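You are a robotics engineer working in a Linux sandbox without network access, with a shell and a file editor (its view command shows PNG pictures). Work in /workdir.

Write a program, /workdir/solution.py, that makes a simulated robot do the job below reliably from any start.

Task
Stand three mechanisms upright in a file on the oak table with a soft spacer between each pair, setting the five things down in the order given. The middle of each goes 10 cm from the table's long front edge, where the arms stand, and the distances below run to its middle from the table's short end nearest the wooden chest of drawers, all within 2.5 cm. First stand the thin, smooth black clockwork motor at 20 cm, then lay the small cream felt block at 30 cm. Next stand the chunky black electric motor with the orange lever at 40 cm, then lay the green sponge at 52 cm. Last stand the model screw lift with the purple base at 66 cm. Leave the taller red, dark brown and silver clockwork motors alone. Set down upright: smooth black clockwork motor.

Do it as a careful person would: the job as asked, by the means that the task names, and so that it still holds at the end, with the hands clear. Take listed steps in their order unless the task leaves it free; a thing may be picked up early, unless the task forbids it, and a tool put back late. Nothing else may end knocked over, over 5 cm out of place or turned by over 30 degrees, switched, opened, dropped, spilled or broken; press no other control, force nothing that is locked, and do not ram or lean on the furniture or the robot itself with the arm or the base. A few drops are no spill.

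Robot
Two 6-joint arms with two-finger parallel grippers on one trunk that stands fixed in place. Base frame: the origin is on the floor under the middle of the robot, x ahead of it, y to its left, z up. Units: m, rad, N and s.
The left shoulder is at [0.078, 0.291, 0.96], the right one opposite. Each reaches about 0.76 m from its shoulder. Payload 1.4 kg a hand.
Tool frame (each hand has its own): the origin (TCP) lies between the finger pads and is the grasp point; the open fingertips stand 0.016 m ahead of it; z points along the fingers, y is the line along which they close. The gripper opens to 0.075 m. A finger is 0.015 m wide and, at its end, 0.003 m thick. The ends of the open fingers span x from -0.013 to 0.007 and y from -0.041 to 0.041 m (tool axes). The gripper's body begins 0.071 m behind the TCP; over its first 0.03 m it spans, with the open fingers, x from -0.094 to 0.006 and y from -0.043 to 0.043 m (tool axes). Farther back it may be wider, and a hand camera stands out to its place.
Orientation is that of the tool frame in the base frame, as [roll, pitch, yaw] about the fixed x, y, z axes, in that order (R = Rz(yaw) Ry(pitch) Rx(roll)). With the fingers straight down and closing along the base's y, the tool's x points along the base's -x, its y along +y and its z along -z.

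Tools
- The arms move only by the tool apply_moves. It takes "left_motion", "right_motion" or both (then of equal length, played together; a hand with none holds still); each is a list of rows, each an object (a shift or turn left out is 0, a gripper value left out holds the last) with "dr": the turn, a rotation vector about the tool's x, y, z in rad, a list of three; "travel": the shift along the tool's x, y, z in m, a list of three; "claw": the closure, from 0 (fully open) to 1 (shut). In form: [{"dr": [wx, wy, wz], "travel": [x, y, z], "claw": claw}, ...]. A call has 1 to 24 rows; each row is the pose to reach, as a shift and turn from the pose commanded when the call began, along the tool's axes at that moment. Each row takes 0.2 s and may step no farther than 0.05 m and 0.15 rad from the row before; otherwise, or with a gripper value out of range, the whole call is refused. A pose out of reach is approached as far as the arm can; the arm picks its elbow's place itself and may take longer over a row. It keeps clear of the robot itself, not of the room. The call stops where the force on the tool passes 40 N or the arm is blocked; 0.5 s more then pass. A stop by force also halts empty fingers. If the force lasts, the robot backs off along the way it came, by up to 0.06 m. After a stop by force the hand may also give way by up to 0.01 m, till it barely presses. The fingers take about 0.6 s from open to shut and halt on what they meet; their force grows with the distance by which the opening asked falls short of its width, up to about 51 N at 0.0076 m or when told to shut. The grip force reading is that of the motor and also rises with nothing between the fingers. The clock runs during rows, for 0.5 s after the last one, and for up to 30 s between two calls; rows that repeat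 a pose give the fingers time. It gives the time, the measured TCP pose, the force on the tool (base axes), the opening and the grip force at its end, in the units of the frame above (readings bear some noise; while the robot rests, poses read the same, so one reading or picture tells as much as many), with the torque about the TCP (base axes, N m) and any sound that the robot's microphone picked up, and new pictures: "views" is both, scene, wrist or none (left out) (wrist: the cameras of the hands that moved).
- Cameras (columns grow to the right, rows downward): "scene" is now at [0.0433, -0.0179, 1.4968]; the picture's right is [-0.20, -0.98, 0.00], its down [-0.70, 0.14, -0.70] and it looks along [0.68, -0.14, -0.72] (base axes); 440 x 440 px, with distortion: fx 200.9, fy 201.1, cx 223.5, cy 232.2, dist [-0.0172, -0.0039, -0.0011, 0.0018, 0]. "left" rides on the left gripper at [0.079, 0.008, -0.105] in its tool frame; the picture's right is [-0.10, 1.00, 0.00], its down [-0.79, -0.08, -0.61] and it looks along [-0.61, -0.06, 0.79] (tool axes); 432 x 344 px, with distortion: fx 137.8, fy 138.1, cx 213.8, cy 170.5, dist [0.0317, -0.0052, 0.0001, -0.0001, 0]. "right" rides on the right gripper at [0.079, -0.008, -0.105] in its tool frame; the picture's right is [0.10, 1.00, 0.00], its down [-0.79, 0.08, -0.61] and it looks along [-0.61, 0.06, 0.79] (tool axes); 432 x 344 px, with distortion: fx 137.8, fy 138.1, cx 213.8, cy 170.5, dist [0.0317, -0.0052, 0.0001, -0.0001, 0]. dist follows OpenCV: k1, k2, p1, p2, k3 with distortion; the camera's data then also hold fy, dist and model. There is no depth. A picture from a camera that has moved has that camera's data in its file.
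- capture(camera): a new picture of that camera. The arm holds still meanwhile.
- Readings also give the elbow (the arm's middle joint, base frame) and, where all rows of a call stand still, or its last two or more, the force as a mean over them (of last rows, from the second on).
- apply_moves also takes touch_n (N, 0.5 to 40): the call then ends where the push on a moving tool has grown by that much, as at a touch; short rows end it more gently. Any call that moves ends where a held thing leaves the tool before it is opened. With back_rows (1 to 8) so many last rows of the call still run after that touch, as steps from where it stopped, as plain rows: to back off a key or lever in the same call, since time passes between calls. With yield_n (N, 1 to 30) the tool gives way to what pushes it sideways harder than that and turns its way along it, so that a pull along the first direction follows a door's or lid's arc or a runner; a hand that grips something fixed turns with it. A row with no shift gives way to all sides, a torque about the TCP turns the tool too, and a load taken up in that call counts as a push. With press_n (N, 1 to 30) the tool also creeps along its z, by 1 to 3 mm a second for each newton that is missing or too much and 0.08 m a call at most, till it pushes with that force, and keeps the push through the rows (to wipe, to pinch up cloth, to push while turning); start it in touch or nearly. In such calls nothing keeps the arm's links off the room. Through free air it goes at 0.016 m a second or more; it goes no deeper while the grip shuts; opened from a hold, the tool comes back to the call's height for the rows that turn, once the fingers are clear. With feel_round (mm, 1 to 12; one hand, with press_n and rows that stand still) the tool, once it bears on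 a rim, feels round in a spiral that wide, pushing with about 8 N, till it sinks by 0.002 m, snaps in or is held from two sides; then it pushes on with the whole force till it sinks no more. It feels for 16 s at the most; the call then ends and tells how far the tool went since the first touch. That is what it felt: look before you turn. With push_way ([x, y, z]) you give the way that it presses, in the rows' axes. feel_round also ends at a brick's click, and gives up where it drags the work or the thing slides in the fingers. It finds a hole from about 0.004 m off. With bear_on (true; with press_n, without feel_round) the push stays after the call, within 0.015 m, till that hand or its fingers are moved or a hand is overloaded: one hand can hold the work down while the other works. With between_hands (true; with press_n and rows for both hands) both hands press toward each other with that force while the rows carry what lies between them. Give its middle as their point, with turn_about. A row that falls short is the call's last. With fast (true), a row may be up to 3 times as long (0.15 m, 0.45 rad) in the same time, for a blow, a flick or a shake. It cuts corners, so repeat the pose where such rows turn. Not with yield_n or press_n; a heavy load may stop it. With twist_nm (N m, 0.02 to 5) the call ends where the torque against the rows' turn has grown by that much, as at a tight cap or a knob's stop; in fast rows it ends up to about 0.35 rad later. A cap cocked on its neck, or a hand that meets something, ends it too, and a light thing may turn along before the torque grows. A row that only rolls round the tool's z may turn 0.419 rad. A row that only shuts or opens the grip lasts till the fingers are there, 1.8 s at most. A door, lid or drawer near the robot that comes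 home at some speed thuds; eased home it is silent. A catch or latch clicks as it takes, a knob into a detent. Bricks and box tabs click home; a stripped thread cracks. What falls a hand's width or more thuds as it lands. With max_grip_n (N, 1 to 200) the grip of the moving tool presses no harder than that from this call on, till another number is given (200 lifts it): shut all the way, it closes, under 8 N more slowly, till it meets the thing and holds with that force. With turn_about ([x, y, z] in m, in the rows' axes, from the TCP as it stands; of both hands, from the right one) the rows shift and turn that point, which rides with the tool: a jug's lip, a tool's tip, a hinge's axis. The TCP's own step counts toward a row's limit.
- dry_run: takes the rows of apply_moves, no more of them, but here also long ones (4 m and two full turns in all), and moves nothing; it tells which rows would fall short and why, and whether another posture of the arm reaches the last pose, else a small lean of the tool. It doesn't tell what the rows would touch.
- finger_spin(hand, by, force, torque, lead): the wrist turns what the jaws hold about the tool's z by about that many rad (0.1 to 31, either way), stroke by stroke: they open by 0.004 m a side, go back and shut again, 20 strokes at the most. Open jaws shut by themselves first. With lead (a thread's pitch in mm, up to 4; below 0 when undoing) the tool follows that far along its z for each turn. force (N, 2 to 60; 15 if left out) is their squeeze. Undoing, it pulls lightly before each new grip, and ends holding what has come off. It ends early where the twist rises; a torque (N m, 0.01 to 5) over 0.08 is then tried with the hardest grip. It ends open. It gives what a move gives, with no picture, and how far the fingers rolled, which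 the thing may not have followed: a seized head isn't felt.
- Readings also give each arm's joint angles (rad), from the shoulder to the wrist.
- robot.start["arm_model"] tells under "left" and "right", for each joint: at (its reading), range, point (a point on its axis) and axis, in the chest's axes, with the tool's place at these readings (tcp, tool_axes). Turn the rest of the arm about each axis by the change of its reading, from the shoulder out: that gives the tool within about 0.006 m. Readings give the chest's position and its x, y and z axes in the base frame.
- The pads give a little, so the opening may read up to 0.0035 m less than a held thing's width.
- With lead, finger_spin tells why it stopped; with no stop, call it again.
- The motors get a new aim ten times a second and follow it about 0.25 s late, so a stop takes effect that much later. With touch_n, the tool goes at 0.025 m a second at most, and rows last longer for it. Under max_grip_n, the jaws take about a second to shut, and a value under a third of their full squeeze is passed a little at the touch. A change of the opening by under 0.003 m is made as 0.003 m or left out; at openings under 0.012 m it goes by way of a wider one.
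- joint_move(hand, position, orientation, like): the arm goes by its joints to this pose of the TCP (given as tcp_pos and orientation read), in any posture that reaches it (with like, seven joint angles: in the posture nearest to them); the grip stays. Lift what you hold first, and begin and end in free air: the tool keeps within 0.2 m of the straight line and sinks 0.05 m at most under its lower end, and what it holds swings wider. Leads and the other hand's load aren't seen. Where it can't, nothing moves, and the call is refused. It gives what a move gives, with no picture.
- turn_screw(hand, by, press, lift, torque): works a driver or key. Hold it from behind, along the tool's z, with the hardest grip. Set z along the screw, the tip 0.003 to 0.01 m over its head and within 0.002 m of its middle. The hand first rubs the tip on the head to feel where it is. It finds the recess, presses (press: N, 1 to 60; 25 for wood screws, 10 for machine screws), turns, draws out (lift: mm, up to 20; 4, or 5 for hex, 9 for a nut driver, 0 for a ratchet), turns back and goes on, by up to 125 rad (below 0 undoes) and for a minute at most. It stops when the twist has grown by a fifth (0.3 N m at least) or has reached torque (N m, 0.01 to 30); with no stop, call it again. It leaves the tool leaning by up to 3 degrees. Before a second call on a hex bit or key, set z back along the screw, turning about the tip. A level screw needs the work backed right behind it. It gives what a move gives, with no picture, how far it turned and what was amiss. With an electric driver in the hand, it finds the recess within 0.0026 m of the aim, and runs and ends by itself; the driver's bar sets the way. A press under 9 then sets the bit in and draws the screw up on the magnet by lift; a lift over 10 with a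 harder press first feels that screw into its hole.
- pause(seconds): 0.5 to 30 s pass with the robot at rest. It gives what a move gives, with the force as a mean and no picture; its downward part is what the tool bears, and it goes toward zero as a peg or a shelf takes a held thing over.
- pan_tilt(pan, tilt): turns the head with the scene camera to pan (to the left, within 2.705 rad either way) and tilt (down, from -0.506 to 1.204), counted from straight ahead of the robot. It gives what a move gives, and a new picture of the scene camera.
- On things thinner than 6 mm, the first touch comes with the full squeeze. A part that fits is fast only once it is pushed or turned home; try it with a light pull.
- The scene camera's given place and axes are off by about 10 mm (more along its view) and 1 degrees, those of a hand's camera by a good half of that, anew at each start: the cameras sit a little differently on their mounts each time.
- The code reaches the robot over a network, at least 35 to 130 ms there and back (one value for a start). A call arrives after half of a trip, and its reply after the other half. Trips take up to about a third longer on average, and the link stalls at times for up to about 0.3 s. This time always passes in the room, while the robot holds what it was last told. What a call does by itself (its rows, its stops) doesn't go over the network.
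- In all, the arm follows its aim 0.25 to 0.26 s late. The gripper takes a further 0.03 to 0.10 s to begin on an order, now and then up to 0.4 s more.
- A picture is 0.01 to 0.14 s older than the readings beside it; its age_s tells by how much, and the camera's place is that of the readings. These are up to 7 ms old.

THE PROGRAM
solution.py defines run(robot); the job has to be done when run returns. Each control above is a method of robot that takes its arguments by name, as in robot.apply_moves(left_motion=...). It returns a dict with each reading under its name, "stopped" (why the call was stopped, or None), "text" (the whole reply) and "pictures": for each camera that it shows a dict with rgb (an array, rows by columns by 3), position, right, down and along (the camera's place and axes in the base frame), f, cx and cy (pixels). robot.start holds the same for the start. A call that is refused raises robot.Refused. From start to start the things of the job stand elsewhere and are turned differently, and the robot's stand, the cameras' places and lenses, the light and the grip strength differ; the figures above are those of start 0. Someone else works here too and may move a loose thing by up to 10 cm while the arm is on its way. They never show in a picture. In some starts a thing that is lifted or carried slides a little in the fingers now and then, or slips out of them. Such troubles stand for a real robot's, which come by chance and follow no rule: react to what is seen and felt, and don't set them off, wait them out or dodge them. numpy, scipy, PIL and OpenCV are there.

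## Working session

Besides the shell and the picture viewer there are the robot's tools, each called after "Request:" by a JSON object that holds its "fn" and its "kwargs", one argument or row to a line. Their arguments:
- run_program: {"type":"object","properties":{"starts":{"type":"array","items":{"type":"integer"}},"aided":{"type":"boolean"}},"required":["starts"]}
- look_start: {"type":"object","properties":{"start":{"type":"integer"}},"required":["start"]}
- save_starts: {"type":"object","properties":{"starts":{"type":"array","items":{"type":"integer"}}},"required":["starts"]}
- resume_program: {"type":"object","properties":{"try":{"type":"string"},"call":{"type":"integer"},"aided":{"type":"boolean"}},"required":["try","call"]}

Start 0 reads:
time_s: 0.0
left_tcp_pos: [0.3014, 0.1478, 1.0267]
left_orientation: [3.138, 0.007, 3.141]
left_contact_force: [0.5, 0.3, -0.2]
left_moment: [0.0, -0.03, 0.01]
left_grip_width: 0.075
left_gripper_force: 0.0
left_joint angles: [0.494, 0.209, 0.0, 1.407, 1.522, 1.578, 0.494]
left_elbow: [0.1261, 0.265, 1.2179]
right_tcp_pos: [0.2606, -0.4694, 1.0102]
right_orientation: [-3.127, 0.0, 3.138]
right_contact_force: [0.7, 0.9, -0.4]
right_moment: [-0.01, 0.0, 0.01]
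right_grip_width: 0.075
right_gripper_force: 0.1
right_joint angles: [-0.599, 0.096, 0.0, 1.606, 1.433, 1.583, -0.597]
right_elbow: [0.0971, -0.3251, 1.223]
chest position: [-0.0, 0.0, 0.9598]
chest axes: [[1.0, -0.0002, 0.0], [0.0002, 1.0, 0.0], [0.0, 0.0, 1.0]]
head pan, tilt: [-0.197, 0.803]
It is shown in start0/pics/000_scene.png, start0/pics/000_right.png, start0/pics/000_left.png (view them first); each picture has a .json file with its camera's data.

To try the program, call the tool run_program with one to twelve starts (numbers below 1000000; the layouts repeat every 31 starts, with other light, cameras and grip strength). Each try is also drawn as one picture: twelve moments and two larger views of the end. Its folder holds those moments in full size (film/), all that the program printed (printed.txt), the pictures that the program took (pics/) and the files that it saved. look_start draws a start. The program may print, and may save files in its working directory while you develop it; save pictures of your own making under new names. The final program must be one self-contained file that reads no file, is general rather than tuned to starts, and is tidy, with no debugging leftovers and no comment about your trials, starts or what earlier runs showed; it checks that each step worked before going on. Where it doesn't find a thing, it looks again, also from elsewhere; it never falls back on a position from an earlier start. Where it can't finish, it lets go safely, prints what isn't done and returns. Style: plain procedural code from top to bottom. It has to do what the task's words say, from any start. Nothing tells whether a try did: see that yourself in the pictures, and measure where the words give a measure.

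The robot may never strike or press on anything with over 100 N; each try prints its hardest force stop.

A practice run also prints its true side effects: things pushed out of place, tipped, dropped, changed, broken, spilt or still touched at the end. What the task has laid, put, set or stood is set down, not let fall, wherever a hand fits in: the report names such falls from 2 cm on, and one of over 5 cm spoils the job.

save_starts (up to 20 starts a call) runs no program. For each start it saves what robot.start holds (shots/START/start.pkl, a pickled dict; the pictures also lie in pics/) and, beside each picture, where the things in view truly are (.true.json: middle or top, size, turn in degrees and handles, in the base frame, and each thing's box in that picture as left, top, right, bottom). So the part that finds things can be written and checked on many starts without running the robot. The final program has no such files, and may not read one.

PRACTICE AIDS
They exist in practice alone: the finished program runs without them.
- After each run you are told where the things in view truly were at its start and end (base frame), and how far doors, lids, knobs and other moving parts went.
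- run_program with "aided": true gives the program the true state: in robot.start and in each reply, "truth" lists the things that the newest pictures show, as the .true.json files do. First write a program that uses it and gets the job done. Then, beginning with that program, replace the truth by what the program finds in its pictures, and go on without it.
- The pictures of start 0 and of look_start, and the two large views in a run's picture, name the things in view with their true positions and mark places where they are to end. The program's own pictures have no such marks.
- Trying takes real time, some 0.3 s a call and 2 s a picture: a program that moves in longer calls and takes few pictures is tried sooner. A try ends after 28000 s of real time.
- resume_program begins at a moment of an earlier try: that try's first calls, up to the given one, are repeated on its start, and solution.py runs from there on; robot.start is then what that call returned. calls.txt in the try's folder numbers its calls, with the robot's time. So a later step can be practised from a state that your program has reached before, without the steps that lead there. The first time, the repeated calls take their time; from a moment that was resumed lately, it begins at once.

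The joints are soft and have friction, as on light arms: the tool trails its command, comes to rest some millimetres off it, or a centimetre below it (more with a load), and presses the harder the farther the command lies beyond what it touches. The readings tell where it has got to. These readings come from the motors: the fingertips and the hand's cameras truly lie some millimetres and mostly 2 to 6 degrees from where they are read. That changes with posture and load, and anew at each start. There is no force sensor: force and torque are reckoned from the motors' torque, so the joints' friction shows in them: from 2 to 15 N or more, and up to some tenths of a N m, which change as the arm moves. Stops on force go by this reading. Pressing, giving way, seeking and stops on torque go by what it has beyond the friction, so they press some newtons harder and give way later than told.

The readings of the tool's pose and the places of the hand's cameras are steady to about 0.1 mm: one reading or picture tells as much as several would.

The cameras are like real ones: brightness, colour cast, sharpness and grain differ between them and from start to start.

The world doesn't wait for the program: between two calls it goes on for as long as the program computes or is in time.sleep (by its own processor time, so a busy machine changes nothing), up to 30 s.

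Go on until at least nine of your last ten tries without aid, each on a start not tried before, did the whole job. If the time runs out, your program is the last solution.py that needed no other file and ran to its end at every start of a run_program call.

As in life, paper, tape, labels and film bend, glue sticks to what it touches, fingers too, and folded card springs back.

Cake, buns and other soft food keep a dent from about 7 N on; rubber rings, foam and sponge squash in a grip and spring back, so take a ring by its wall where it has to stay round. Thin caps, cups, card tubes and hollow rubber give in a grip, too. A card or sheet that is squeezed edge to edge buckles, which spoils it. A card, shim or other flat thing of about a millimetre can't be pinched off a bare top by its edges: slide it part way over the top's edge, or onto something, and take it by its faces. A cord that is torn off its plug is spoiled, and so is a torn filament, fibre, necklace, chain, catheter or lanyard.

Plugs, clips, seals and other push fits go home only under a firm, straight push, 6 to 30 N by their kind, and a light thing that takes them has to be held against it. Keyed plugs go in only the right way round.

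```bash
cd /workdir; ls -laR . | head -50; for f in start0/pics/*.json; do echo $f; cat $f; echo; done; nproc; free -g; python3 -c "import cv2, numpy, scipy; print(cv2.__version__, numpy.__version__, scipy.__version__)"
```

```text
.:
total 16
drwxr-xr-x  4 agent agent 4096 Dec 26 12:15 .
drwxr-xr-x 22 root  root  4096 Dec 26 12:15 ..
drwxr-xr-x  2 agent agent 4096 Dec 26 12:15 pics
drwxr-xr-x  3 agent agent 4096 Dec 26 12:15 start0

./pics:
total 8
drwxr-xr-x 2 agent agent 4096 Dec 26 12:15 .
drwxr-xr-x 4 agent agent 4096 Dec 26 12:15 ..

./start0:
total 12
drwxr-xr-x 3 agent agent 4096 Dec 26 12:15 .
drwxr-xr-x 4 agent agent 4096 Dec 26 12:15 ..
drwxr-xr-x 2 agent agent 4096 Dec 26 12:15 pics

./start0/pics:
total 696
drwxr-xr-x 2 agent agent   4096 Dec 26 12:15 .
drwxr-xr-x 3 agent agent   4096 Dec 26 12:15 ..
-rw-r--r-- 1 agent agent    277 Jan  1  1970 000_left.json
-rw-r--r-- 1 agent agent 202620 Jan  1  1970 000_left.png
-rw-r--r-- 1 agent agent    278 Jan  1  1970 000_right.json
-rw-r--r-- 1 agent agent 232669 Jan  1  1970 000_right.png
-rw-r--r-- 1 agent agent    280 Jan  1  1970 000_scene.json
-rw-r--r-- 1 agent agent 250969 Jan  1  1970 000_scene.png
start0/pics/000_left.json
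{"position": [0.2205, 0.1547, 1.1309], "right": [0.0984, 0.9952, 0.0043], "down": [0.7833, -0.0801, 0.6166], "along": [0.614, -0.0573, -0.7872], "f": 137.8, "cx": 213.8, "cy": 170.5, "fy": 138.1, "dist": [0.0317, -0.0052, 0.0001, -0.0001, 0], "model": "radial", "age_s": 0.045}
start0/pics/000_right.json
{"position": [0.1812, -0.4756, 1.1159], "right": [-0.0931, 0.9955, -0.0136], "down": [0.788, 0.0821, 0.6103], "along": [0.6087, 0.0461, -0.7921], "f": 137.8, "cx": 213.8, "cy": 170.5, "fy": 138.1, "dist": [0.0317, -0.0052, 0.0001, -0.0001, 0], "model": "radial", "age_s": 0.031}
start0/pics/000_scene.json
{"position": [0.0433, -0.0179, 1.4968], "right": [-0.1966, -0.9805, 0.0], "down": [-0.7049, 0.1414, -0.6951], "along": [0.6815, -0.1367, -0.7189], "f": 200.9, "cx": 223.5, "cy": 232.2, "fy": 201.1, "dist": [-0.0172, -0.0039, -0.0011, 0.0018, 0], "model": "radial", "age_s": 0.031}
2
               total        used        free      shared  buff/cache   available
Mem:               3           0           3           0           0           3
Swap:              0           0           0
4.12.0 2.3.5 1.16.1
```

View /workdir/start0/pics/000_scene.png

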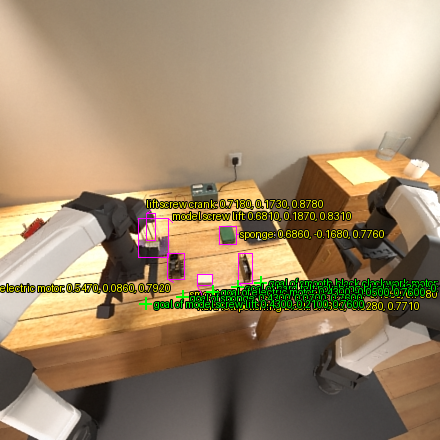

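View /workdir/start0/pics/000_right.png

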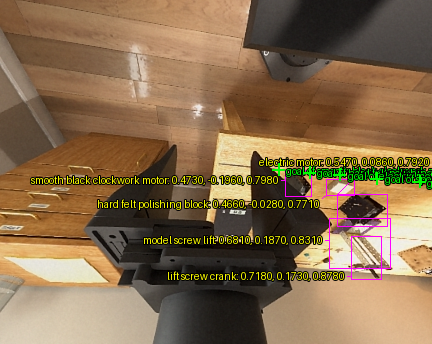

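View /workdir/start0/pics/000_left.png

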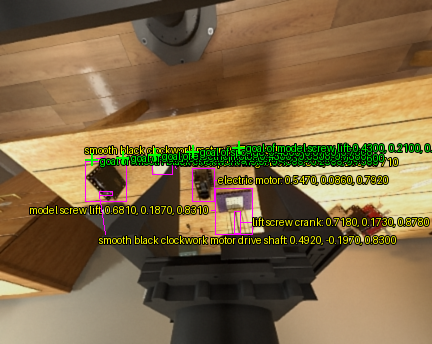

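Request:
{"fn": "save_starts", "kwargs": {
  "starts": [0,1,2,3,4,5,6,7,8,9,10,11,12,13,14,15,16,17,18,19]
}}

```text
shots/0: start.pkl, pics/000_scene.true.json, pics/000_right.true.json, pics/000_left.true.json
shots/1: start.pkl, pics/000_scene.true.json, pics/000_right.true.json, pics/000_left.true.json
shots/2: start.pkl, pics/000_scene.true.json, pics/000_right.true.json, pics/000_left.true.json
shots/3: start.pkl, pics/000_scene.true.json, pics/000_right.true.json, pics/000_left.true.json
shots/4: start.pkl, pics/000_scene.true.json, pics/000_right.true.json, pics/000_left.true.json
shots/5: start.pkl, pics/000_scene.true.json, pics/000_right.true.json, pics/000_left.true.json
shots/6: start.pkl, pics/000_scene.true.json, pics/000_right.true.json, pics/000_left.true.json
shots/7: start.pkl, pics/000_scene.true.json, pics/000_right.true.json, pics/000_left.true.json
shots/8: start.pkl, pics/000_scene.true.json, pics/000_right.true.json, pics/000_left.true.json
shots/9: start.pkl, pics/000_scene.true.json, pics/000_right.true.json, pics/000_left.true.json
shots/10: start.pkl, pics/000_scene.true.json, pics/000_right.true.json, pics/000_left.true.json
shots/11: start.pkl, pics/000_scene.true.json, pics/000_right.true.json, pics/000_left.true.json
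shots/12: start.pkl, pics/000_scene.true.json, pics/000_right.true.json, pics/000_left.true.json
shots/13: start.pkl, pics/000_scene.true.json, pics/000_right.true.json, pics/000_left.true.json
shots/14: start.pkl, pics/000_scene.true.json, pics/000_right.true.json, pics/000_left.true.json
shots/15: start.pkl, pics/000_scene.true.json, pics/000_right.true.json, pics/000_left.true.json
shots/16: start.pkl, pics/000_scene.true.json, pics/000_right.true.json, pics/000_left.true.json
shots/17: start.pkl, pics/000_scene.true.json, pics/000_right.true.json, pics/000_left.true.json
shots/18: start.pkl, pics/000_scene.true.json, pics/000_right.true.json, pics/000_left.true.json
shots/19: start.pkl, pics/000_scene.true.json, pics/000_right.true.json, pics/000_left.true.json
```

Request:
{"fn": "look_start", "kwargs": {
  "start": 1
}}

```text
time_s: 0.0
left_tcp_pos: [0.3242, 0.2265, 1.0144]
left_orientation: [3.138, 0.003, -3.14]
left_contact_force: [0.6, -0.3, 0.0]
left_moment: [-0.05, 0.0, 0.0]
left_grip_width: 0.075
left_gripper_force: 0.0
left_joint angles: [0.236, 0.176, 0.0, 1.494, 1.468, 1.574, 0.237]
left_elbow: [0.125, 0.2841, 1.22]
right_tcp_pos: [0.2858, -0.4341, 0.9783]
right_orientation: [-3.131, -0.002, 3.138]
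right_contact_force: [0.2, -0.5, 0.8]
right_moment: [-0.02, 0.01, 0.01]
right_grip_width: 0.075
right_gripper_force: 0.1
right_joint angles: [-0.456, 0.108, 0.0, 1.719, 1.311, 1.581, -0.452]
right_elbow: [0.1041, -0.3211, 1.2219]
chest position: [-0.0, 0.0, 0.9599]
chest axes: [[1.0, 0.0, 0.0], [0.0, 1.0, 0.0], [0.0, 0.0, 1.0]]
head pan, tilt: [0.161, 1.04]
pictures: runs/002_start1/pics/000_scene.png, runs/002_start1/pics/000_right.png, runs/002_start1/pics/000_left.png
```

```bash
cd /workdir; ls -R shots/0 runs | head -40; for f in shots/0/pics/*.true.json; do echo $f; cat $f; echo; done; python3 -c "
import pickle
d=pickle.load(open('shots/0/start.pkl','rb'))
for k,v in d.items():
    if k=='pictures':
        for c,p in v.items(): print(c,{a:(b if a!='rgb' else b.shape) for a,b in p.items()})
    else: print(k,':',v)
"
```

```text
runs:
002_start1

runs/002_start1:
pics

runs/002_start1/pics:
000_left.json
000_left.png
000_right.json
000_right.png
000_scene.json
000_scene.png

shots/0:
pics
start.pkl

shots/0/pics:
000_left.json
000_left.png
000_left.true.json
000_right.json
000_right.png
000_right.true.json
000_scene.json
000_scene.png
000_scene.true.json
shots/0/pics/000_left.true.json
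{"time_s": 0.0, "things": [{"name": "smooth black clockwork motor", "centre": [0.473, -0.196, 0.798], "size": [0.102, 0.024, 0.076], "yaw": 0.0, "tilt": 0, "foot_top_z": [0.76, 0.836], "box": [85, 161, 126, 201]}, {"name": "table front", "top": [0.46, 0.55, 0.76], "size": [1.6, 0.22], "yaw": -90.0}, {"name": "hard felt polishing block", "centre": [0.466, -0.028, 0.771], "size": [0.06, 0.04, 0.022], "yaw": 80.0, "tilt": 0, "foot_top_z": [0.76, 0.782], "box": [152, 160, 172, 174]}, {"name": "electric motor", "centre": [0.547, 0.086, 0.792], "size": [0.108, 0.065, 0.064], "yaw": 0.0, "tilt": 0, "foot_top_z": [0.76, 0.824], "box": [192, 168, 214, 201]}, {"name": "sponge", "centre": [0.686, -0.168, 0.776], "corners": [[0.731, -0.198, 0.789], [0.731, -0.138, 0.763], [0.641, -0.138, 0.763], [0.641, -0.198, 0.763]], "top_z": 0.792}, {"name": "model screw lift", "centre": [0.681, 0.187, 0.831], "size": [0.14, 0.114, 0.141], "yaw": -90.0, "tilt": 0, "foot_top_z": [0.76, 0.901], "box": [215, 188, 252, 234]}, {"name": "smooth black clockwork motor drive shaft", "centre": [0.492, -0.197, 0.83], "moves": "turns", "axis": [0.0, -1.0, 0.0], "pivot": [0.492, -0.209, 0.83], "now": 0.0, "shut_open": [0.0, 360.0], "box": [99, 191, 112, 195]}, {"name": "lift screw crank", "centre": [0.718, 0.173, 0.878], "handles": [[0.718, 0.153, 0.925]], "moves": "turns", "axis": [0.0, 0.0, 1.0], "pivot": [0.718, 0.187, 0.909], "now": -0.0, "shut_open": [0.0, 2160.0], "box": [234, 211, 240, 233]}]}
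shots/0/pics/000_right.true.json
{"time_s": 0.0, "things": [{"name": "smooth black clockwork motor", "centre": [0.473, -0.196, 0.798], "size": [0.102, 0.024, 0.076], "yaw": 0.0, "tilt": 0, "foot_top_z": [0.76, 0.836], "box": [285, 170, 311, 196]}, {"name": "table front", "top": [0.46, 0.55, 0.76], "size": [1.6, 0.22], "yaw": -90.0}, {"name": "hard felt polishing block", "centre": [0.466, -0.028, 0.771], "size": [0.06, 0.04, 0.022], "yaw": 80.0, "tilt": 0, "foot_top_z": [0.76, 0.782], "box": [326, 179, 354, 195]}, {"name": "electric motor", "centre": [0.547, 0.086, 0.792], "size": [0.108, 0.065, 0.064], "yaw": 0.0, "tilt": 0, "foot_top_z": [0.76, 0.824], "box": [337, 194, 387, 226]}, {"name": "sponge", "centre": [0.686, -0.168, 0.776], "corners": [[0.731, -0.198, 0.789], [0.731, -0.138, 0.763], [0.641, -0.138, 0.763], [0.641, -0.198, 0.763]], "top_z": 0.792}, {"name": "model screw lift", "centre": [0.681, 0.187, 0.831], "size": [0.14, 0.114, 0.141], "yaw": -90.0, "tilt": 0, "foot_top_z": [0.76, 0.901], "box": [329, 218, 390, 268]}, {"name": "smooth black clockwork motor drive shaft", "centre": [0.492, -0.197, 0.83], "moves": "turns", "axis": [0.0, -1.0, 0.0], "pivot": [0.492, -0.209, 0.83], "now": 0.0, "shut_open": [0.0, 360.0]}, {"name": "lift screw crank", "centre": [0.718, 0.173, 0.878], "handles": [[0.718, 0.153, 0.925]], "moves": "turns", "axis": [0.0, 0.0, 1.0], "pivot": [0.718, 0.187, 0.909], "now": -0.0, "shut_open": [0.0, 2160.0], "box": [351, 236, 381, 279]}]}
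shots/0/pics/000_scene.true.json
{"time_s": 0.0, "things": [{"name": "smooth black clockwork motor", "centre": [0.473, -0.196, 0.798], "size": [0.102, 0.024, 0.076], "yaw": 0.0, "tilt": 0, "foot_top_z": [0.76, 0.836], "box": [238, 253, 252, 283]}, {"name": "table front", "top": [0.46, 0.55, 0.76], "size": [1.6, 0.22], "yaw": -90.0}, {"name": "hard felt polishing block", "centre": [0.466, -0.028, 0.771], "size": [0.06, 0.04, 0.022], "yaw": 80.0, "tilt": 0, "foot_top_z": [0.76, 0.782], "box": [197, 274, 212, 285]}, {"name": "electric motor", "centre": [0.547, 0.086, 0.792], "size": [0.108, 0.065, 0.064], "yaw": 0.0, "tilt": 0, "foot_top_z": [0.76, 0.824], "box": [167, 253, 184, 279]}, {"name": "sponge", "centre": [0.686, -0.168, 0.776], "corners": [[0.731, -0.198, 0.789], [0.731, -0.138, 0.763], [0.641, -0.138, 0.763], [0.641, -0.198, 0.763]], "top_z": 0.792, "box": [219, 226, 236, 244]}, {"name": "model screw lift", "centre": [0.681, 0.187, 0.831], "size": [0.14, 0.114, 0.141], "yaw": -90.0, "tilt": 0, "foot_top_z": [0.76, 0.901], "box": [138, 218, 168, 257]}, {"name": "smooth black clockwork motor drive shaft", "centre": [0.492, -0.197, 0.83], "moves": "turns", "axis": [0.0, -1.0, 0.0], "pivot": [0.492, -0.209, 0.83], "now": 0.0, "shut_open": [0.0, 360.0]}, {"name": "lift screw crank", "centre": [0.718, 0.173, 0.878], "handles": [[0.718, 0.153, 0.925]], "moves": "turns", "axis": [0.0, 0.0, 1.0], "pivot": [0.718, 0.187, 0.909], "now": -0.0, "shut_open": [0.0, 2160.0], "box": [146, 213, 155, 240]}]}
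stopped : None
text : time_s: 0.0
left_tcp_pos: [0.3014, 0.1478, 1.0267]
left_orientation: [3.138, 0.007, 3.141]
left_contact_force: [0.5, 0.3, -0.2]
left_moment: [0.0, -0.03, 0.01]
left_grip_width: 0.075
left_gripper_force: 0.0
left_joint angles: [0.494, 0.209, 0.0, 1.407, 1.522, 1.578, 0.494]
left_elbow: [0.1261, 0.265, 1.2179]
right_tcp_pos: [0.2606, -0.4694, 1.0102]
right_orientation: [-3.127, 0.0, 3.138]
right_contact_force: [0.7, 0.9, -0.4]
right_moment: [-0.01, 0.0, 0.01]
right_grip_width: 0.075
right_gripper_force: 0.1
right_joint angles: [-0.599, 0.096, 0.0, 1.606, 1.433, 1.583, -0.597]
right_elbow: [0.0971, -0.3251, 1.223]
chest position: [-0.0, 0.0, 0.9598]
chest axes: [[1.0, -0.0002, 0.0], [0.0002, 1.0, 0.0], [0.0, 0.0, 1.0]]
head pan, tilt: [-0.197, 0.803]
time_s : 0.0
left_tcp_pos : [0.3014, 0.1478, 1.0267]
left_orientation : [3.138, 0.007, 3.141]
left_contact_force : [0.5, 0.3, -0.2]
left_moment : [0.0, -0.03, 0.01]
left_grip_width : 0.075
left_gripper_force : 0.0
left_joint angles : [0.494, 0.209, 0.0, 1.407, 1.522, 1.578, 0.494]
left_elbow : [0.1261, 0.265, 1.2179]
right_tcp_pos : [0.2606, -0.4694, 1.0102]
right_orientation : [-3.127, 0.0, 3.138]
right_contact_force : [0.7, 0.9, -0.4]
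right_moment : [-0.01, 0.0, 0.01]
right_grip_width : 0.075
right_gripper_force : 0.1
right_joint angles : [-0.599, 0.096, 0.0, 1.606, 1.433, 1.583, -0.597]
right_elbow : [0.0971, -0.3251, 1.223]
chest position : [-0.0, 0.0, 0.9598]
chest axes : [[1.0, -0.0002, 0.0], [0.0002, 1.0, 0.0], [0.0, 0.0, 1.0]]
head pan, tilt : [-0.197, 0.803]
scene {'position': array([ 0.0433, -0.0179,  1.4968]), 'right': array([-0.1966, -0.9805,  0.    ]), 'down': array([-0.7049,  0.1414, -0.6951]), 'along': array([ 0.6815, -0.1367, -0.7189]), 'f': 200.9, 'cx': 223.5, 'cy': 232.2, 'fy': 201.1, 'dist': array([-0.0172, -0.0039, -0.0011,  0.0018,  0.    ]), 'model': 'radial', 'age_s': 0.031, 'rgb': (440, 440, 3)}
right {'position': array([ 0.1812, -0.4756,  1.1159]), 'right': array([-0.0931,  0.9955, -0.0136]), 'down': array([0.788 , 0.0821, 0.6103]), 'along': array([ 0.6087,  0.0461, -0.7921]), 'f': 137.8, 'cx': 213.8, 'cy': 170.5, 'fy': 138.1, 'dist': array([ 0.0317, -0.0052,  0.0001, -0.0001,  0.    ]), 'model': 'radial', 'age_s': 0.031, 'rgb': (344, 432, 3)}
left {'position': array([0.2205, 0.1547, 1.1309]), 'right': array([0.0984, 0.9952, 0.0043]), 'down': array([ 0.7833, -0.0801,  0.6166]), 'along': array([ 0.614 , -0.0573, -0.7872]), 'f': 137.8, 'cx': 213.8, 'cy': 170.5, 'fy': 138.1, 'dist': array([ 0.0317, -0.0052,  0.0001, -0.0001,  0.    ]), 'model': 'radial', 'age_s': 0.045, 'rgb': (344, 432, 3)}
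arm_model : {'left': {'at': [0.49323, 0.20909, 0.0, 1.40674, 1.52175, 1.57743, 0.49393], 'range': [[-2.58309, 3.01942], [-1.53589, 2.05949], [0.0, 0.0], [0.03491, 3.05433], [-1.53589, 1.53589], [0.03491, 3.10669], [-2.05949, 2.05949]], 'point': [[0.06, 0.3, -0.0409], [0.0776, 0.2905, 0.0], [0.0776, 0.2905, 0.0], [0.1259, 0.2646, 0.2582], [0.3438, 0.1474, 0.3072], [0.3789, 0.1286, 0.2333], [0.3443, 0.1474, 0.1979]], 'axis': [[0.0, 0.0, -1.0], [0.4735, 0.8808, 0.0], [0.0, 0.0, 0.0], [0.4735, 0.8808, 0.0], [0.4735, 0.8808, 0.0], [0.8808, -0.4735, 0.004], [-0.0067, -0.004, 1.0]], 'slides': [False, False, False, False, False, False, False], 'tcp': [0.3012, 0.1479, 0.0666], 'tool_axes': [[-1.0, -0.0006, -0.0067], [-0.0006, 1.0, 0.004], [0.0067, 0.004, -1.0]]}, 'right': {'at': [-0.599, 0.09529, 0.0, 1.6064, 1.43239, 1.58266, -0.59603], 'range': [[-2.58309, 3.01942], [-1.53589, 2.05949], [0.0, 0.0], [0.03491, 3.05433], [-1.53589, 1.53589], [0.03491, 3.10669], [-2.05949, 2.05949]], 'point': [[0.06, -0.3, -0.0409], [0.0765, -0.3113, 0.0], [0.0765, -0.3113, 0.0], [0.0973, -0.3254, 0.2628], [0.3044, -0.4668, 0.2903], [0.3374, -0.4894, 0.2166], [0.3048, -0.4676, 0.181]], 'axis': [[0.0, 0.0, 1.0], [0.5638, 0.8259, 0.0], [0.0, 0.0, 0.0], [0.5638, 0.8259, 0.0], [0.5638, 0.8259, 0.0], [-0.8259, 0.5638, -0.0074], [-0.0005, -0.0139, -0.9999]], 'slides': [False, False, False, False, False, False, False], 'tcp': [0.2607, -0.4693, 0.05], 'tool_axes': [[-1.0, 0.003, 0.0005], [0.003, 0.9999, -0.0139], [-0.0005, -0.0139, -0.9999]]}}
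```

Request:
{"fn": "save_starts", "kwargs": {
  "starts": [20,21,22,23,24,25,26,27,28,29,30]
}}

```text
shots/20: start.pkl, pics/000_scene.true.json, pics/000_right.true.json, pics/000_left.true.json
shots/21: start.pkl, pics/000_scene.true.json, pics/000_right.true.json, pics/000_left.true.json
shots/22: start.pkl, pics/000_scene.true.json, pics/000_right.true.json, pics/000_left.true.json
shots/23: start.pkl, pics/000_scene.true.json, pics/000_right.true.json, pics/000_left.true.json
shots/24: start.pkl, pics/000_scene.true.json, pics/000_right.true.json, pics/000_left.true.json
shots/25: start.pkl, pics/000_scene.true.json, pics/000_right.true.json, pics/000_left.true.json
shots/26: start.pkl, pics/000_scene.true.json, pics/000_right.true.json, pics/000_left.true.json
shots/27: start.pkl, pics/000_scene.true.json, pics/000_right.true.json, pics/000_left.true.json
shots/28: start.pkl, pics/000_scene.true.json, pics/000_right.true.json, pics/000_left.true.json
shots/29: start.pkl, pics/000_scene.true.json, pics/000_right.true.json, pics/000_left.true.json
shots/30: start.pkl, pics/000_scene.true.json, pics/000_right.true.json, pics/000_left.true.json
```

View /workdir/runs/002_start1/pics/000_scene.png

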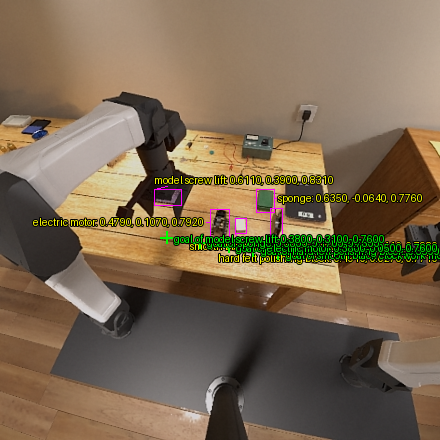

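```bash
cd /workdir; cat > tab.py <<'E'
import json,pickle,glob
for s in range(31):
    T={}
    for c in ['scene','left','right']:
        for t in json.load(open(f'shots/{s}/pics/000_{c}.true.json'))['things']:
            T.setdefault(t['name'],t)
    d=pickle.load(open(f'shots/{s}/start.pkl','rb'))
    print('---',s,d['head pan, tilt'],d['left_tcp_pos'],d['right_tcp_pos'], d['chest position'])
    for n,t in T.items():
        if 'moves' in t and 'crank' not in n: continue
        print('   ',n[:34].ljust(34),t.get('centre',t.get('top')),t.get('size',''),t.get('yaw',''),t.get('tilt',''), t.get('corners','') if 'corners' in t else '', t.get('handles',''))
E
python3 tab.py | head -150
```

```text
--- 0 [-0.197, 0.803] [0.3014, 0.1478, 1.0267] [0.2606, -0.4694, 1.0102] [-0.0, 0.0, 0.9598]
    smooth black clockwork motor       [0.473, -0.196, 0.798] [0.102, 0.024, 0.076] 0.0 0  
    table front                        [0.46, 0.55, 0.76] [1.6, 0.22] -90.0   
    hard felt polishing block          [0.466, -0.028, 0.771] [0.06, 0.04, 0.022] 80.0 0  
    electric motor                     [0.547, 0.086, 0.792] [0.108, 0.065, 0.064] 0.0 0  
    sponge                             [0.686, -0.168, 0.776]    [[0.731, -0.198, 0.789], [0.731, -0.138, 0.763], [0.641, -0.138, 0.763], [0.641, -0.198, 0.763]] 
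    model screw lift                   [0.681, 0.187, 0.831] [0.14, 0.114, 0.141] -90.0 0  
    lift screw crank                   [0.718, 0.173, 0.878]     [[0.718, 0.153, 0.925]]
--- 1 [0.161, 1.04] [0.3242, 0.2265, 1.0144] [0.2858, -0.4341, 0.9783] [-0.0, 0.0, 0.9599]
    smooth black clockwork motor       [0.504, -0.111, 0.798] [0.102, 0.024, 0.076] 0.0 0  
    table front                        [0.41, 0.65, 0.76] [1.6, 0.22] -90.0   
    hard felt polishing block          [0.491, 0.027, 0.771] [0.06, 0.04, 0.022] 12.0 0  
    electric motor                     [0.479, 0.107, 0.792] [0.108, 0.065, 0.064] 0.0 0  
    sponge                             [0.635, -0.064, 0.776]    [[0.68, -0.094, 0.789], [0.68, -0.034, 0.763], [0.59, -0.034, 0.763], [0.59, -0.094, 0.763]] 
    model screw lift                   [0.611, 0.39, 0.831] [0.14, 0.114, 0.141] -90.0 0  
--- 2 [0.243, 1.117] [0.2987, 0.1482, 0.9802] [0.2683, -0.456, 0.9787] [0.0, 0.0002, 0.9599]
    smooth black clockwork motor       [0.416, -0.119, 0.798] [0.102, 0.024, 0.076] 0.0 0  
    table front                        [0.41, 0.6, 0.76] [1.6, 0.22] -90.0   
    hard felt polishing block          [0.477, -0.03, 0.771] [0.06, 0.04, 0.022] 3.0 0  
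    electric motor                     [0.46, 0.078, 0.792] [0.108, 0.065, 0.064] 0.0 0  
    sponge                             [0.642, -0.095, 0.776]    [[0.687, -0.125, 0.789], [0.687, -0.065, 0.763], [0.597, -0.065, 0.763], [0.597, -0.125, 0.763]] 
    model screw lift                   [0.536, 0.256, 0.831] [0.14, 0.114, 0.141] -90.0 0  
    knurled brush cap                  [0.432, 0.066, 0.814] [0.01, 0.01, 0.009] 0.0 0  
    lift screw crank                   [0.573, 0.242, 0.878]     [[0.573, 0.222, 0.925]]
--- 3 [0.276, 0.986] [0.2885, 0.1693, 1.0168] [0.2754, -0.449, 0.9781] [-0.0001, 0.0001, 0.9602]
    smooth black clockwork motor       [0.518, -0.184, 0.798] [0.102, 0.024, 0.076] 0.0 0  
    table front                        [0.46, 0.6, 0.76] [1.6, 0.22] -90.0   
    hard felt polishing block          [0.452, 0.009, 0.771] [0.06, 0.04, 0.022] -89.0 0  
    electric motor                     [0.516, 0.184, 0.792] [0.108, 0.065, 0.064] 0.0 0  
    sponge                             [0.563, -0.092, 0.776]    [[0.608, -0.122, 0.789], [0.608, -0.062, 0.763], [0.518, -0.062, 0.763], [0.518, -0.122, 0.763]] 
    model screw lift                   [0.56, 0.357, 0.831] [0.14, 0.114, 0.141] -90.0 0  
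--- 4 [0.003, 0.897] [0.2875, 0.1689, 1.0236] [0.284, -0.432, 0.9763] [0.0001, -0.0002, 0.96]
    smooth black clockwork motor       [0.493, -0.161, 0.798] [0.102, 0.024, 0.076] 0.0 0  
    table front                        [0.46, 0.6, 0.76] [1.6, 0.22] -90.0   
    hard felt polishing block          [0.459, 0.04, 0.771] [0.06, 0.04, 0.022] -64.0 0  
    electric motor                     [0.519, 0.154, 0.792] [0.108, 0.065, 0.064] 0.0 0  
    sponge                             [0.601, 0.043, 0.776]    [[0.646, 0.013, 0.789], [0.646, 0.073, 0.763], [0.556, 0.073, 0.763], [0.556, 0.013, 0.763]] 
    model screw lift                   [0.617, 0.314, 0.831] [0.14, 0.114, 0.141] -90.0 0  
    lift screw crank                   [0.654, 0.3, 0.878]     [[0.654, 0.28, 0.925]]
--- 5 [0.038, 1.056] [0.2959, 0.1554, 0.9799] [0.283, -0.4308, 0.9792] [-0.0001, -0.0, 0.96]
    smooth black clockwork motor       [0.51, -0.083, 0.798] [0.102, 0.024, 0.076] 0.0 0  
    table front                        [0.41, 0.65, 0.76] [1.6, 0.22] -90.0   
    hard felt polishing block          [0.53, 0.05, 0.771] [0.06, 0.04, 0.022] 0.0 0  
    electric motor                     [0.51, 0.122, 0.792] [0.108, 0.065, 0.064] 0.0 0  
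    sponge                             [0.56, -0.023, 0.776]    [[0.605, -0.053, 0.789], [0.605, 0.007, 0.763], [0.515, 0.007, 0.763], [0.515, -0.053, 0.763]] 
    model screw lift                   [0.627, 0.275, 0.831] [0.14, 0.114, 0.141] -90.0 0  
    lift screw crank                   [0.664, 0.261, 0.878]     [[0.664, 0.241, 0.925]]
--- 6 [0.227, 1.082] [0.2956, 0.1525, 0.9801] [0.2685, -0.4551, 0.9783] [-0.0, -0.0001, 0.9601]
    smooth black clockwork motor       [0.491, -0.179, 0.798] [0.102, 0.024, 0.076] 0.0 0  
    table front                        [0.41, 0.6, 0.76] [1.6, 0.22] -90.0   
    hard felt polishing block          [0.53, 0.0, 0.771] [0.06, 0.04, 0.022] 0.0 0  
    electric motor                     [0.483, 0.067, 0.792] [0.108, 0.065, 0.064] 0.0 0  
    sponge                             [0.547, -0.078, 0.776]    [[0.592, -0.108, 0.789], [0.592, -0.048, 0.763], [0.502, -0.048, 0.763], [0.502, -0.108, 0.763]] 
    model screw lift                   [0.454, 0.277, 0.831] [0.14, 0.114, 0.141] -90.0 0  
--- 7 [-0.003, 1.091] [0.2954, 0.1546, 0.9803] [0.2715, -0.4558, 0.9782] [0.0001, -0.0002, 0.96]
    smooth black clockwork motor       [0.546, -0.209, 0.798] [0.102, 0.024, 0.076] 1.0 0  
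    table front                        [0.46, 0.6, 0.76] [1.6, 0.22] -90.0   
    hard felt polishing block          [0.474, -0.021, 0.771] [0.06, 0.04, 0.022] 81.0 0  
    electric motor                     [0.545, 0.149, 0.792] [0.108, 0.065, 0.064] 0.0 0  
    sponge                             [0.566, -0.144, 0.776]    [[0.611, -0.174, 0.789], [0.611, -0.114, 0.763], [0.521, -0.114, 0.763], [0.521, -0.174, 0.763]] 
    model screw lift                   [0.675, 0.362, 0.831] [0.14, 0.114, 0.141] -90.0 0  
--- 8 [0.108, 0.948] [0.3184, 0.2297, 1.0158] [0.2809, -0.4364, 0.9767] [0.0, -0.0001, 0.9601]
    smooth black clockwork motor       [0.418, -0.141, 0.798] [0.102, 0.024, 0.076] 0.0 0  
    table front                        [0.41, 0.6, 0.76] [1.6, 0.22] -90.0   
    hard felt polishing block          [0.411, 0.028, 0.771] [0.06, 0.04, 0.022] 178.0 0  
    electric motor                     [0.42, 0.137, 0.792] [0.108, 0.065, 0.064] 0.0 0  
    sponge                             [0.518, -0.079, 0.776]    [[0.563, -0.109, 0.789], [0.563, -0.049, 0.763], [0.473, -0.049, 0.763], [0.473, -0.109, 0.763]] 
    model screw lift                   [0.655, 0.317, 0.831] [0.14, 0.114, 0.141] -90.0 0  
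    lift screw crank                   [0.692, 0.303, 0.878]     [[0.692, 0.283, 0.925]]
--- 9 [0.272, 1.145] [0.29, 0.1651, 1.0315] [0.2785, -0.4388, 0.9776] [0.0, 0.0002, 0.9597]
    smooth black clockwork motor       [0.484, -0.123, 0.798] [0.102, 0.024, 0.076] 0.0 0  
    table front                        [0.51, 0.6, 0.76] [1.6, 0.22] -90.0   
    hard felt polishing block          [0.521, 0.032, 0.771] [0.06, 0.04, 0.022] 31.0 0  
    electric motor                     [0.603, 0.19, 0.792] [0.108, 0.065, 0.064] 0.0 0  
    sponge                             [0.625, -0.105, 0.776]    [[0.67, -0.135, 0.789], [0.67, -0.075, 0.763], [0.58, -0.075, 0.763], [0.58, -0.135, 0.763]] 
    model screw lift                   [0.576, 0.33, 0.831] [0.14, 0.114, 0.141] -90.0 0  
    lift screw crank                   [0.613, 0.316, 0.878]     [[0.613, 0.296, 0.925]]
--- 10 [-0.009, 0.773] [0.2973, 0.1542, 0.9803] [0.2655, -0.4613, 0.9782] [0.0001, 0.0002, 0.9599]
    smooth black clockwork motor       [0.511, -0.248, 0.798] [0.102, 0.024, 0.076] 0.0 0  
    table front                        [0.46, 0.55, 0.76] [1.6, 0.22] -90.0   
    hard felt polishing block          [0.461, -0.054, 0.771] [0.06, 0.04, 0.022] -148.0 0  
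    electric motor                     [0.547, 0.072, 0.792] [0.108, 0.065, 0.064] 0.0 0  
    sponge                             [0.638, -0.15, 0.776]    [[0.683, -0.18, 0.789], [0.683, -0.12, 0.763], [0.593, -0.12, 0.763], [0.593, -0.18, 0.763]] 
    model screw lift                   [0.609, 0.36, 0.831] [0.14, 0.114, 0.141] -90.0 0  
    lift screw crank                   [0.646, 0.346, 0.878]     [[0.646, 0.326, 0.925]]
--- 11 [0.229, 1.093] [0.3, 0.1413, 0.98] [0.2672, -0.4598, 0.9776] [-0.0, -0.0001, 0.9601]
    smooth black clockwork motor       [0.52, -0.164, 0.798] [0.102, 0.024, 0.076] 0.0 0  
    table front                        [0.46, 0.6, 0.76] [1.6, 0.22] -90.0   
    hard felt polishing block          [0.546, -0.05, 0.771] [0.06, 0.04, 0.022] -79.0 0  
    electric motor                     [0.527, 0.1, 0.792] [0.108, 0.065, 0.064] 0.0 0  
    sponge                             [0.649, -0.108, 0.776]    [[0.694, -0.138, 0.789], [0.694, -0.078, 0.763], [0.604, -0.078, 0.763], [0.604, -0.138, 0.763]] 
    model screw lift                   [0.691, 0.26, 0.831] [0.14, 0.114, 0.141] -90.0 0  
--- 12 [-0.059, 1.084] [0.2996, 0.1448, 1.0114] [0.2713, -0.4551, 0.9781] [0.0001, -0.0, 0.9599]
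    smooth black clockwork motor       [0.499, -0.124, 0.798] [0.102, 0.024, 0.076] 0.0 0  
    table front                        [0.46, 0.6, 0.76] [1.6, 0.22] -90.0   
    hard felt polishing block          [0.577, 0.024, 0.771] [0.06, 0.04, 0.022] -16.0 0  
    electric motor                     [0.55, 0.102, 0.792] [0.108, 0.065, 0.064] 0.0 0  
    sponge                             [0.614, -0.102, 0.776]    [[0.659, -0.132, 0.789], [0.659, -0.072, 0.763], [0.569, -0.072, 0.763], [0.569, -0.132, 0.763]] 
    model screw lift                   [0.547, 0.249, 0.831] [0.14, 0.114, 0.141] -90.0 0  
    lift screw crank                   [0.584, 0.235, 0.878]     [[0.584, 0.215, 0.925]]
--- 13 [0.15, 0.956] [0.3022, 0.1402, 0.9804] [0.2659, -0.4556, 1.0256] [0.0001, -0.0, 0.9599]
    smooth black clockwork motor       [0.487, -0.207, 0.798] [0.102, 0.024, 0.076] 0.0 0  
    table front                        [0.41, 0.6, 0.76] [1.6, 0.22] -90.0   
    hard felt polishing block          [0.416, 0.012, 0.771] [0.06, 0.04, 0.022] 25.0 0  
    electric motor                     [0.481, 0.115, 0.792] [0.108, 0.065, 0.064] 0.0 0  
    sponge                             [0.659, -0.154, 0.776]    [[0.704, -0.184, 0.789], [0.704, -0.124, 0.763], [0.614, -0.124, 0.763], [0.614, -0.184, 0.763]] 
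    model screw lift                   [0.633, 0.295, 0.831] [0.14, 0.114, 0.141] -90.0 0  
    lift screw crank                   [0.67, 0.281, 0.878]     [[0.67, 0.261, 0.925]]
--- 14 [0.026, 0.927] [0.267, 0.201, 1.0337] [0.2862, -0.4281, 0.977] [-0.0, 0.0001, 0.96]
    smooth black clockwork motor       [0.505, -0.098, 0.798] [0.102, 0.024, 0.076] 0.0 0  
    table front                        [0.46, 0.65, 0.76] [1.6, 0.22] -90.0   
    hard felt polishing block          [0.573, 0.093, 0.771] [0.06, 0.04, 0.022] -174.0 0  
    electric motor                     [0.539, 0.185, 0.792] [0.108, 0.065, 0.064] 0.0 0  
    sponge                             [0.675, 0.008, 0.776]    [[0.72, -0.022, 0.789], [0.72, 0.038, 0.763], [0.63, 0.038, 0.763], [0.63, -0.022, 0.763]] 
    model screw lift                   [0.717, 0.323, 0.831] [0.14, 0.114, 0.141] -90.0 0  
--- 15 [0.058, 0.871] [0.3121, 0.1192, 0.9805] [0.2722, -0.452, 1.0008] [0.0, 0.0, 0.9599]
    smooth black clockwork motor       [0.502, -0.163, 0.798] [0.102, 0.024, 0.076] 0.0 0  
    table front                        [0.46, 0.6, 0.76] [1.6, 0.22] -90.0   
    hard felt polishing block          [0.562, -0.084, 0.771] [0.06, 0.04, 0.022] -174.0 0  
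    electric motor                     [0.474, 0.126, 0.792] [0.108, 0.065, 0.064] 0.0 0  
    sponge                             [0.685, -0.112, 0.776]    [[0.73, -0.142, 0.789], [0.73, -0.082, 0.763], [0.64, -0.082, 0.763], [0.64, -0.142, 0.763]] 
    model screw lift                   [0.619, 0.26, 0.831] [0.14, 0.114, 0.141] -90.0 0  
    lift screw crank                   [0.656, 0.246, 0.878]     [[0.656, 0.226, 0.925]]
--- 16 [0.002, 0.876] [0.2962, 0.1576, 0.9809] [0.2744, -0.4479, 0.978] [-0.0001, -0.0001, 0.96]
    smooth black clockwork motor       [0.508, -0.19, 0.798] [0.102, 0.024, 0.076] 0.0 0  
    table front                        [0.46, 0.6, 0.76] [1.6, 0.22] -90.0   
    hard felt polishing block          [0.544, -0.085, 0.771] [0.06, 0.04, 0.022] 89.0 0  
    electric motor                     [0.544, 0.13, 0.792] [0.108, 0.065, 0.064] 0.0 0  
    sponge                             [0.634, -0.07, 0.776]    [[0.679, -0.1, 0.789], [0.679, -0.04, 0.763], [0.589, -0.04, 0.763], [0.589, -0.1, 0.763]] 
    model screw lift                   [0.681, 0.295, 0.831] [0.14, 0.114, 0.141] -90.0 0  
    lift screw crank                   [0.718, 0.281, 0.878]     [[0.718, 0.261, 0.925]]
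--- 17 [0.096, 0.958] [0.2978, 0.1476, 0.9804] [0.2587, -0.4647, 1.0172] [0.0002, 0.0001, 0.9602]
    smooth black clockwork motor       [0.465, -0.185, 0.798] [0.102, 0.024, 0.076] 0.0 0  
    table front                        [0.46, 0.55, 0.76] [1.6, 0.22] -90.0   
    hard felt polishing block          [0.508, -0.064, 0.771] [0.06, 0.04, 0.022] 172.0 0  
    electric motor                     [0.505, 0.086, 0.792] [0.108, 0.065, 0.064] 0.0 0  
    sponge                             [0.64, -0.14, 0.776]    [[0.685, -0.17, 0.789], [0.685, -0.11, 0.763], [0.595, -0.11, 0.763], [0.595, -0.17, 0.763]] 
    model screw lift                   [0.625, 0.212, 0.831] [0.14, 0.114, 0.141] -90.0 0  
    lift screw crank                   [0.662, 0.198, 0.878]     [[0.662, 0.178, 0.925]]
--- 18 [-0.049, 0.909] [0.3374, 0.2038, 0.9803] [0.2764, -0.4467, 0.9763] [0.0001, -0.0001, 0.96]
    smooth black clockwork motor       [0.504, -0.162, 0.798] [0.102, 0.024, 0.076] 0.0 0  
    table front                        [0.46, 0.6, 0.76] [1.6, 0.22] -90.0   
    hard felt polishing block          [0.491, -0.056, 0.771] [0.06, 0.04, 0.022] 107.0 0  
    electric motor                     [0.569, 0.128, 0.792] [0.108, 0.065, 0.064] 0.0 0  
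    sponge                             [0.619, -0.109, 0.776]    [[0.664, -0.139, 0.789], [0.664, -0.079, 0.763], [0.574, -0.079, 0.763], [0.574, -0.139, 0.763]] 
    model screw lift                   [0.672, 0.254, 0.831] [0.14, 0.114, 0.141] -90.0 0  
    lift screw crank                   [0.709, 0.24, 0.878]     [[0.709, 0.22, 0.925]]
--- 19 [0.045, 1.025] [0.2721, 0.1931, 1.0339] [0.2879, -0.4282, 1.0225] [-0.0, 0.0001, 0.96]
    smooth black clockwork motor       [0.522, -0.159, 0.798] [0.102, 0.024, 0.076] 0.0 0  
    table front                        [0.46, 0.65, 0.76] [1.6, 0.22] -90.0   
```

```bash
cd /workdir; mkdir -p v; cat > mont.py <<'E'
import cv2,numpy as np,sys
ims=[cv2.imread(f'shots/{s}/pics/000_scene.png') for s in range(31)]
for k in range(0,31,12):
    g=ims[k:k+12]
    while len(g)<12: g.append(np.zeros_like(ims[0]))
    for i,x in enumerate(g): cv2.putText(x,str(k+i),(5,25),0,0.8,(0,0,255),2)
    cv2.imwrite(f'v/m{k}.png',np.vstack([np.hstack(g[i:i+4]) for i in range(0,12,4)]))
E
python3 mont.py
```

```text
(no output)
```

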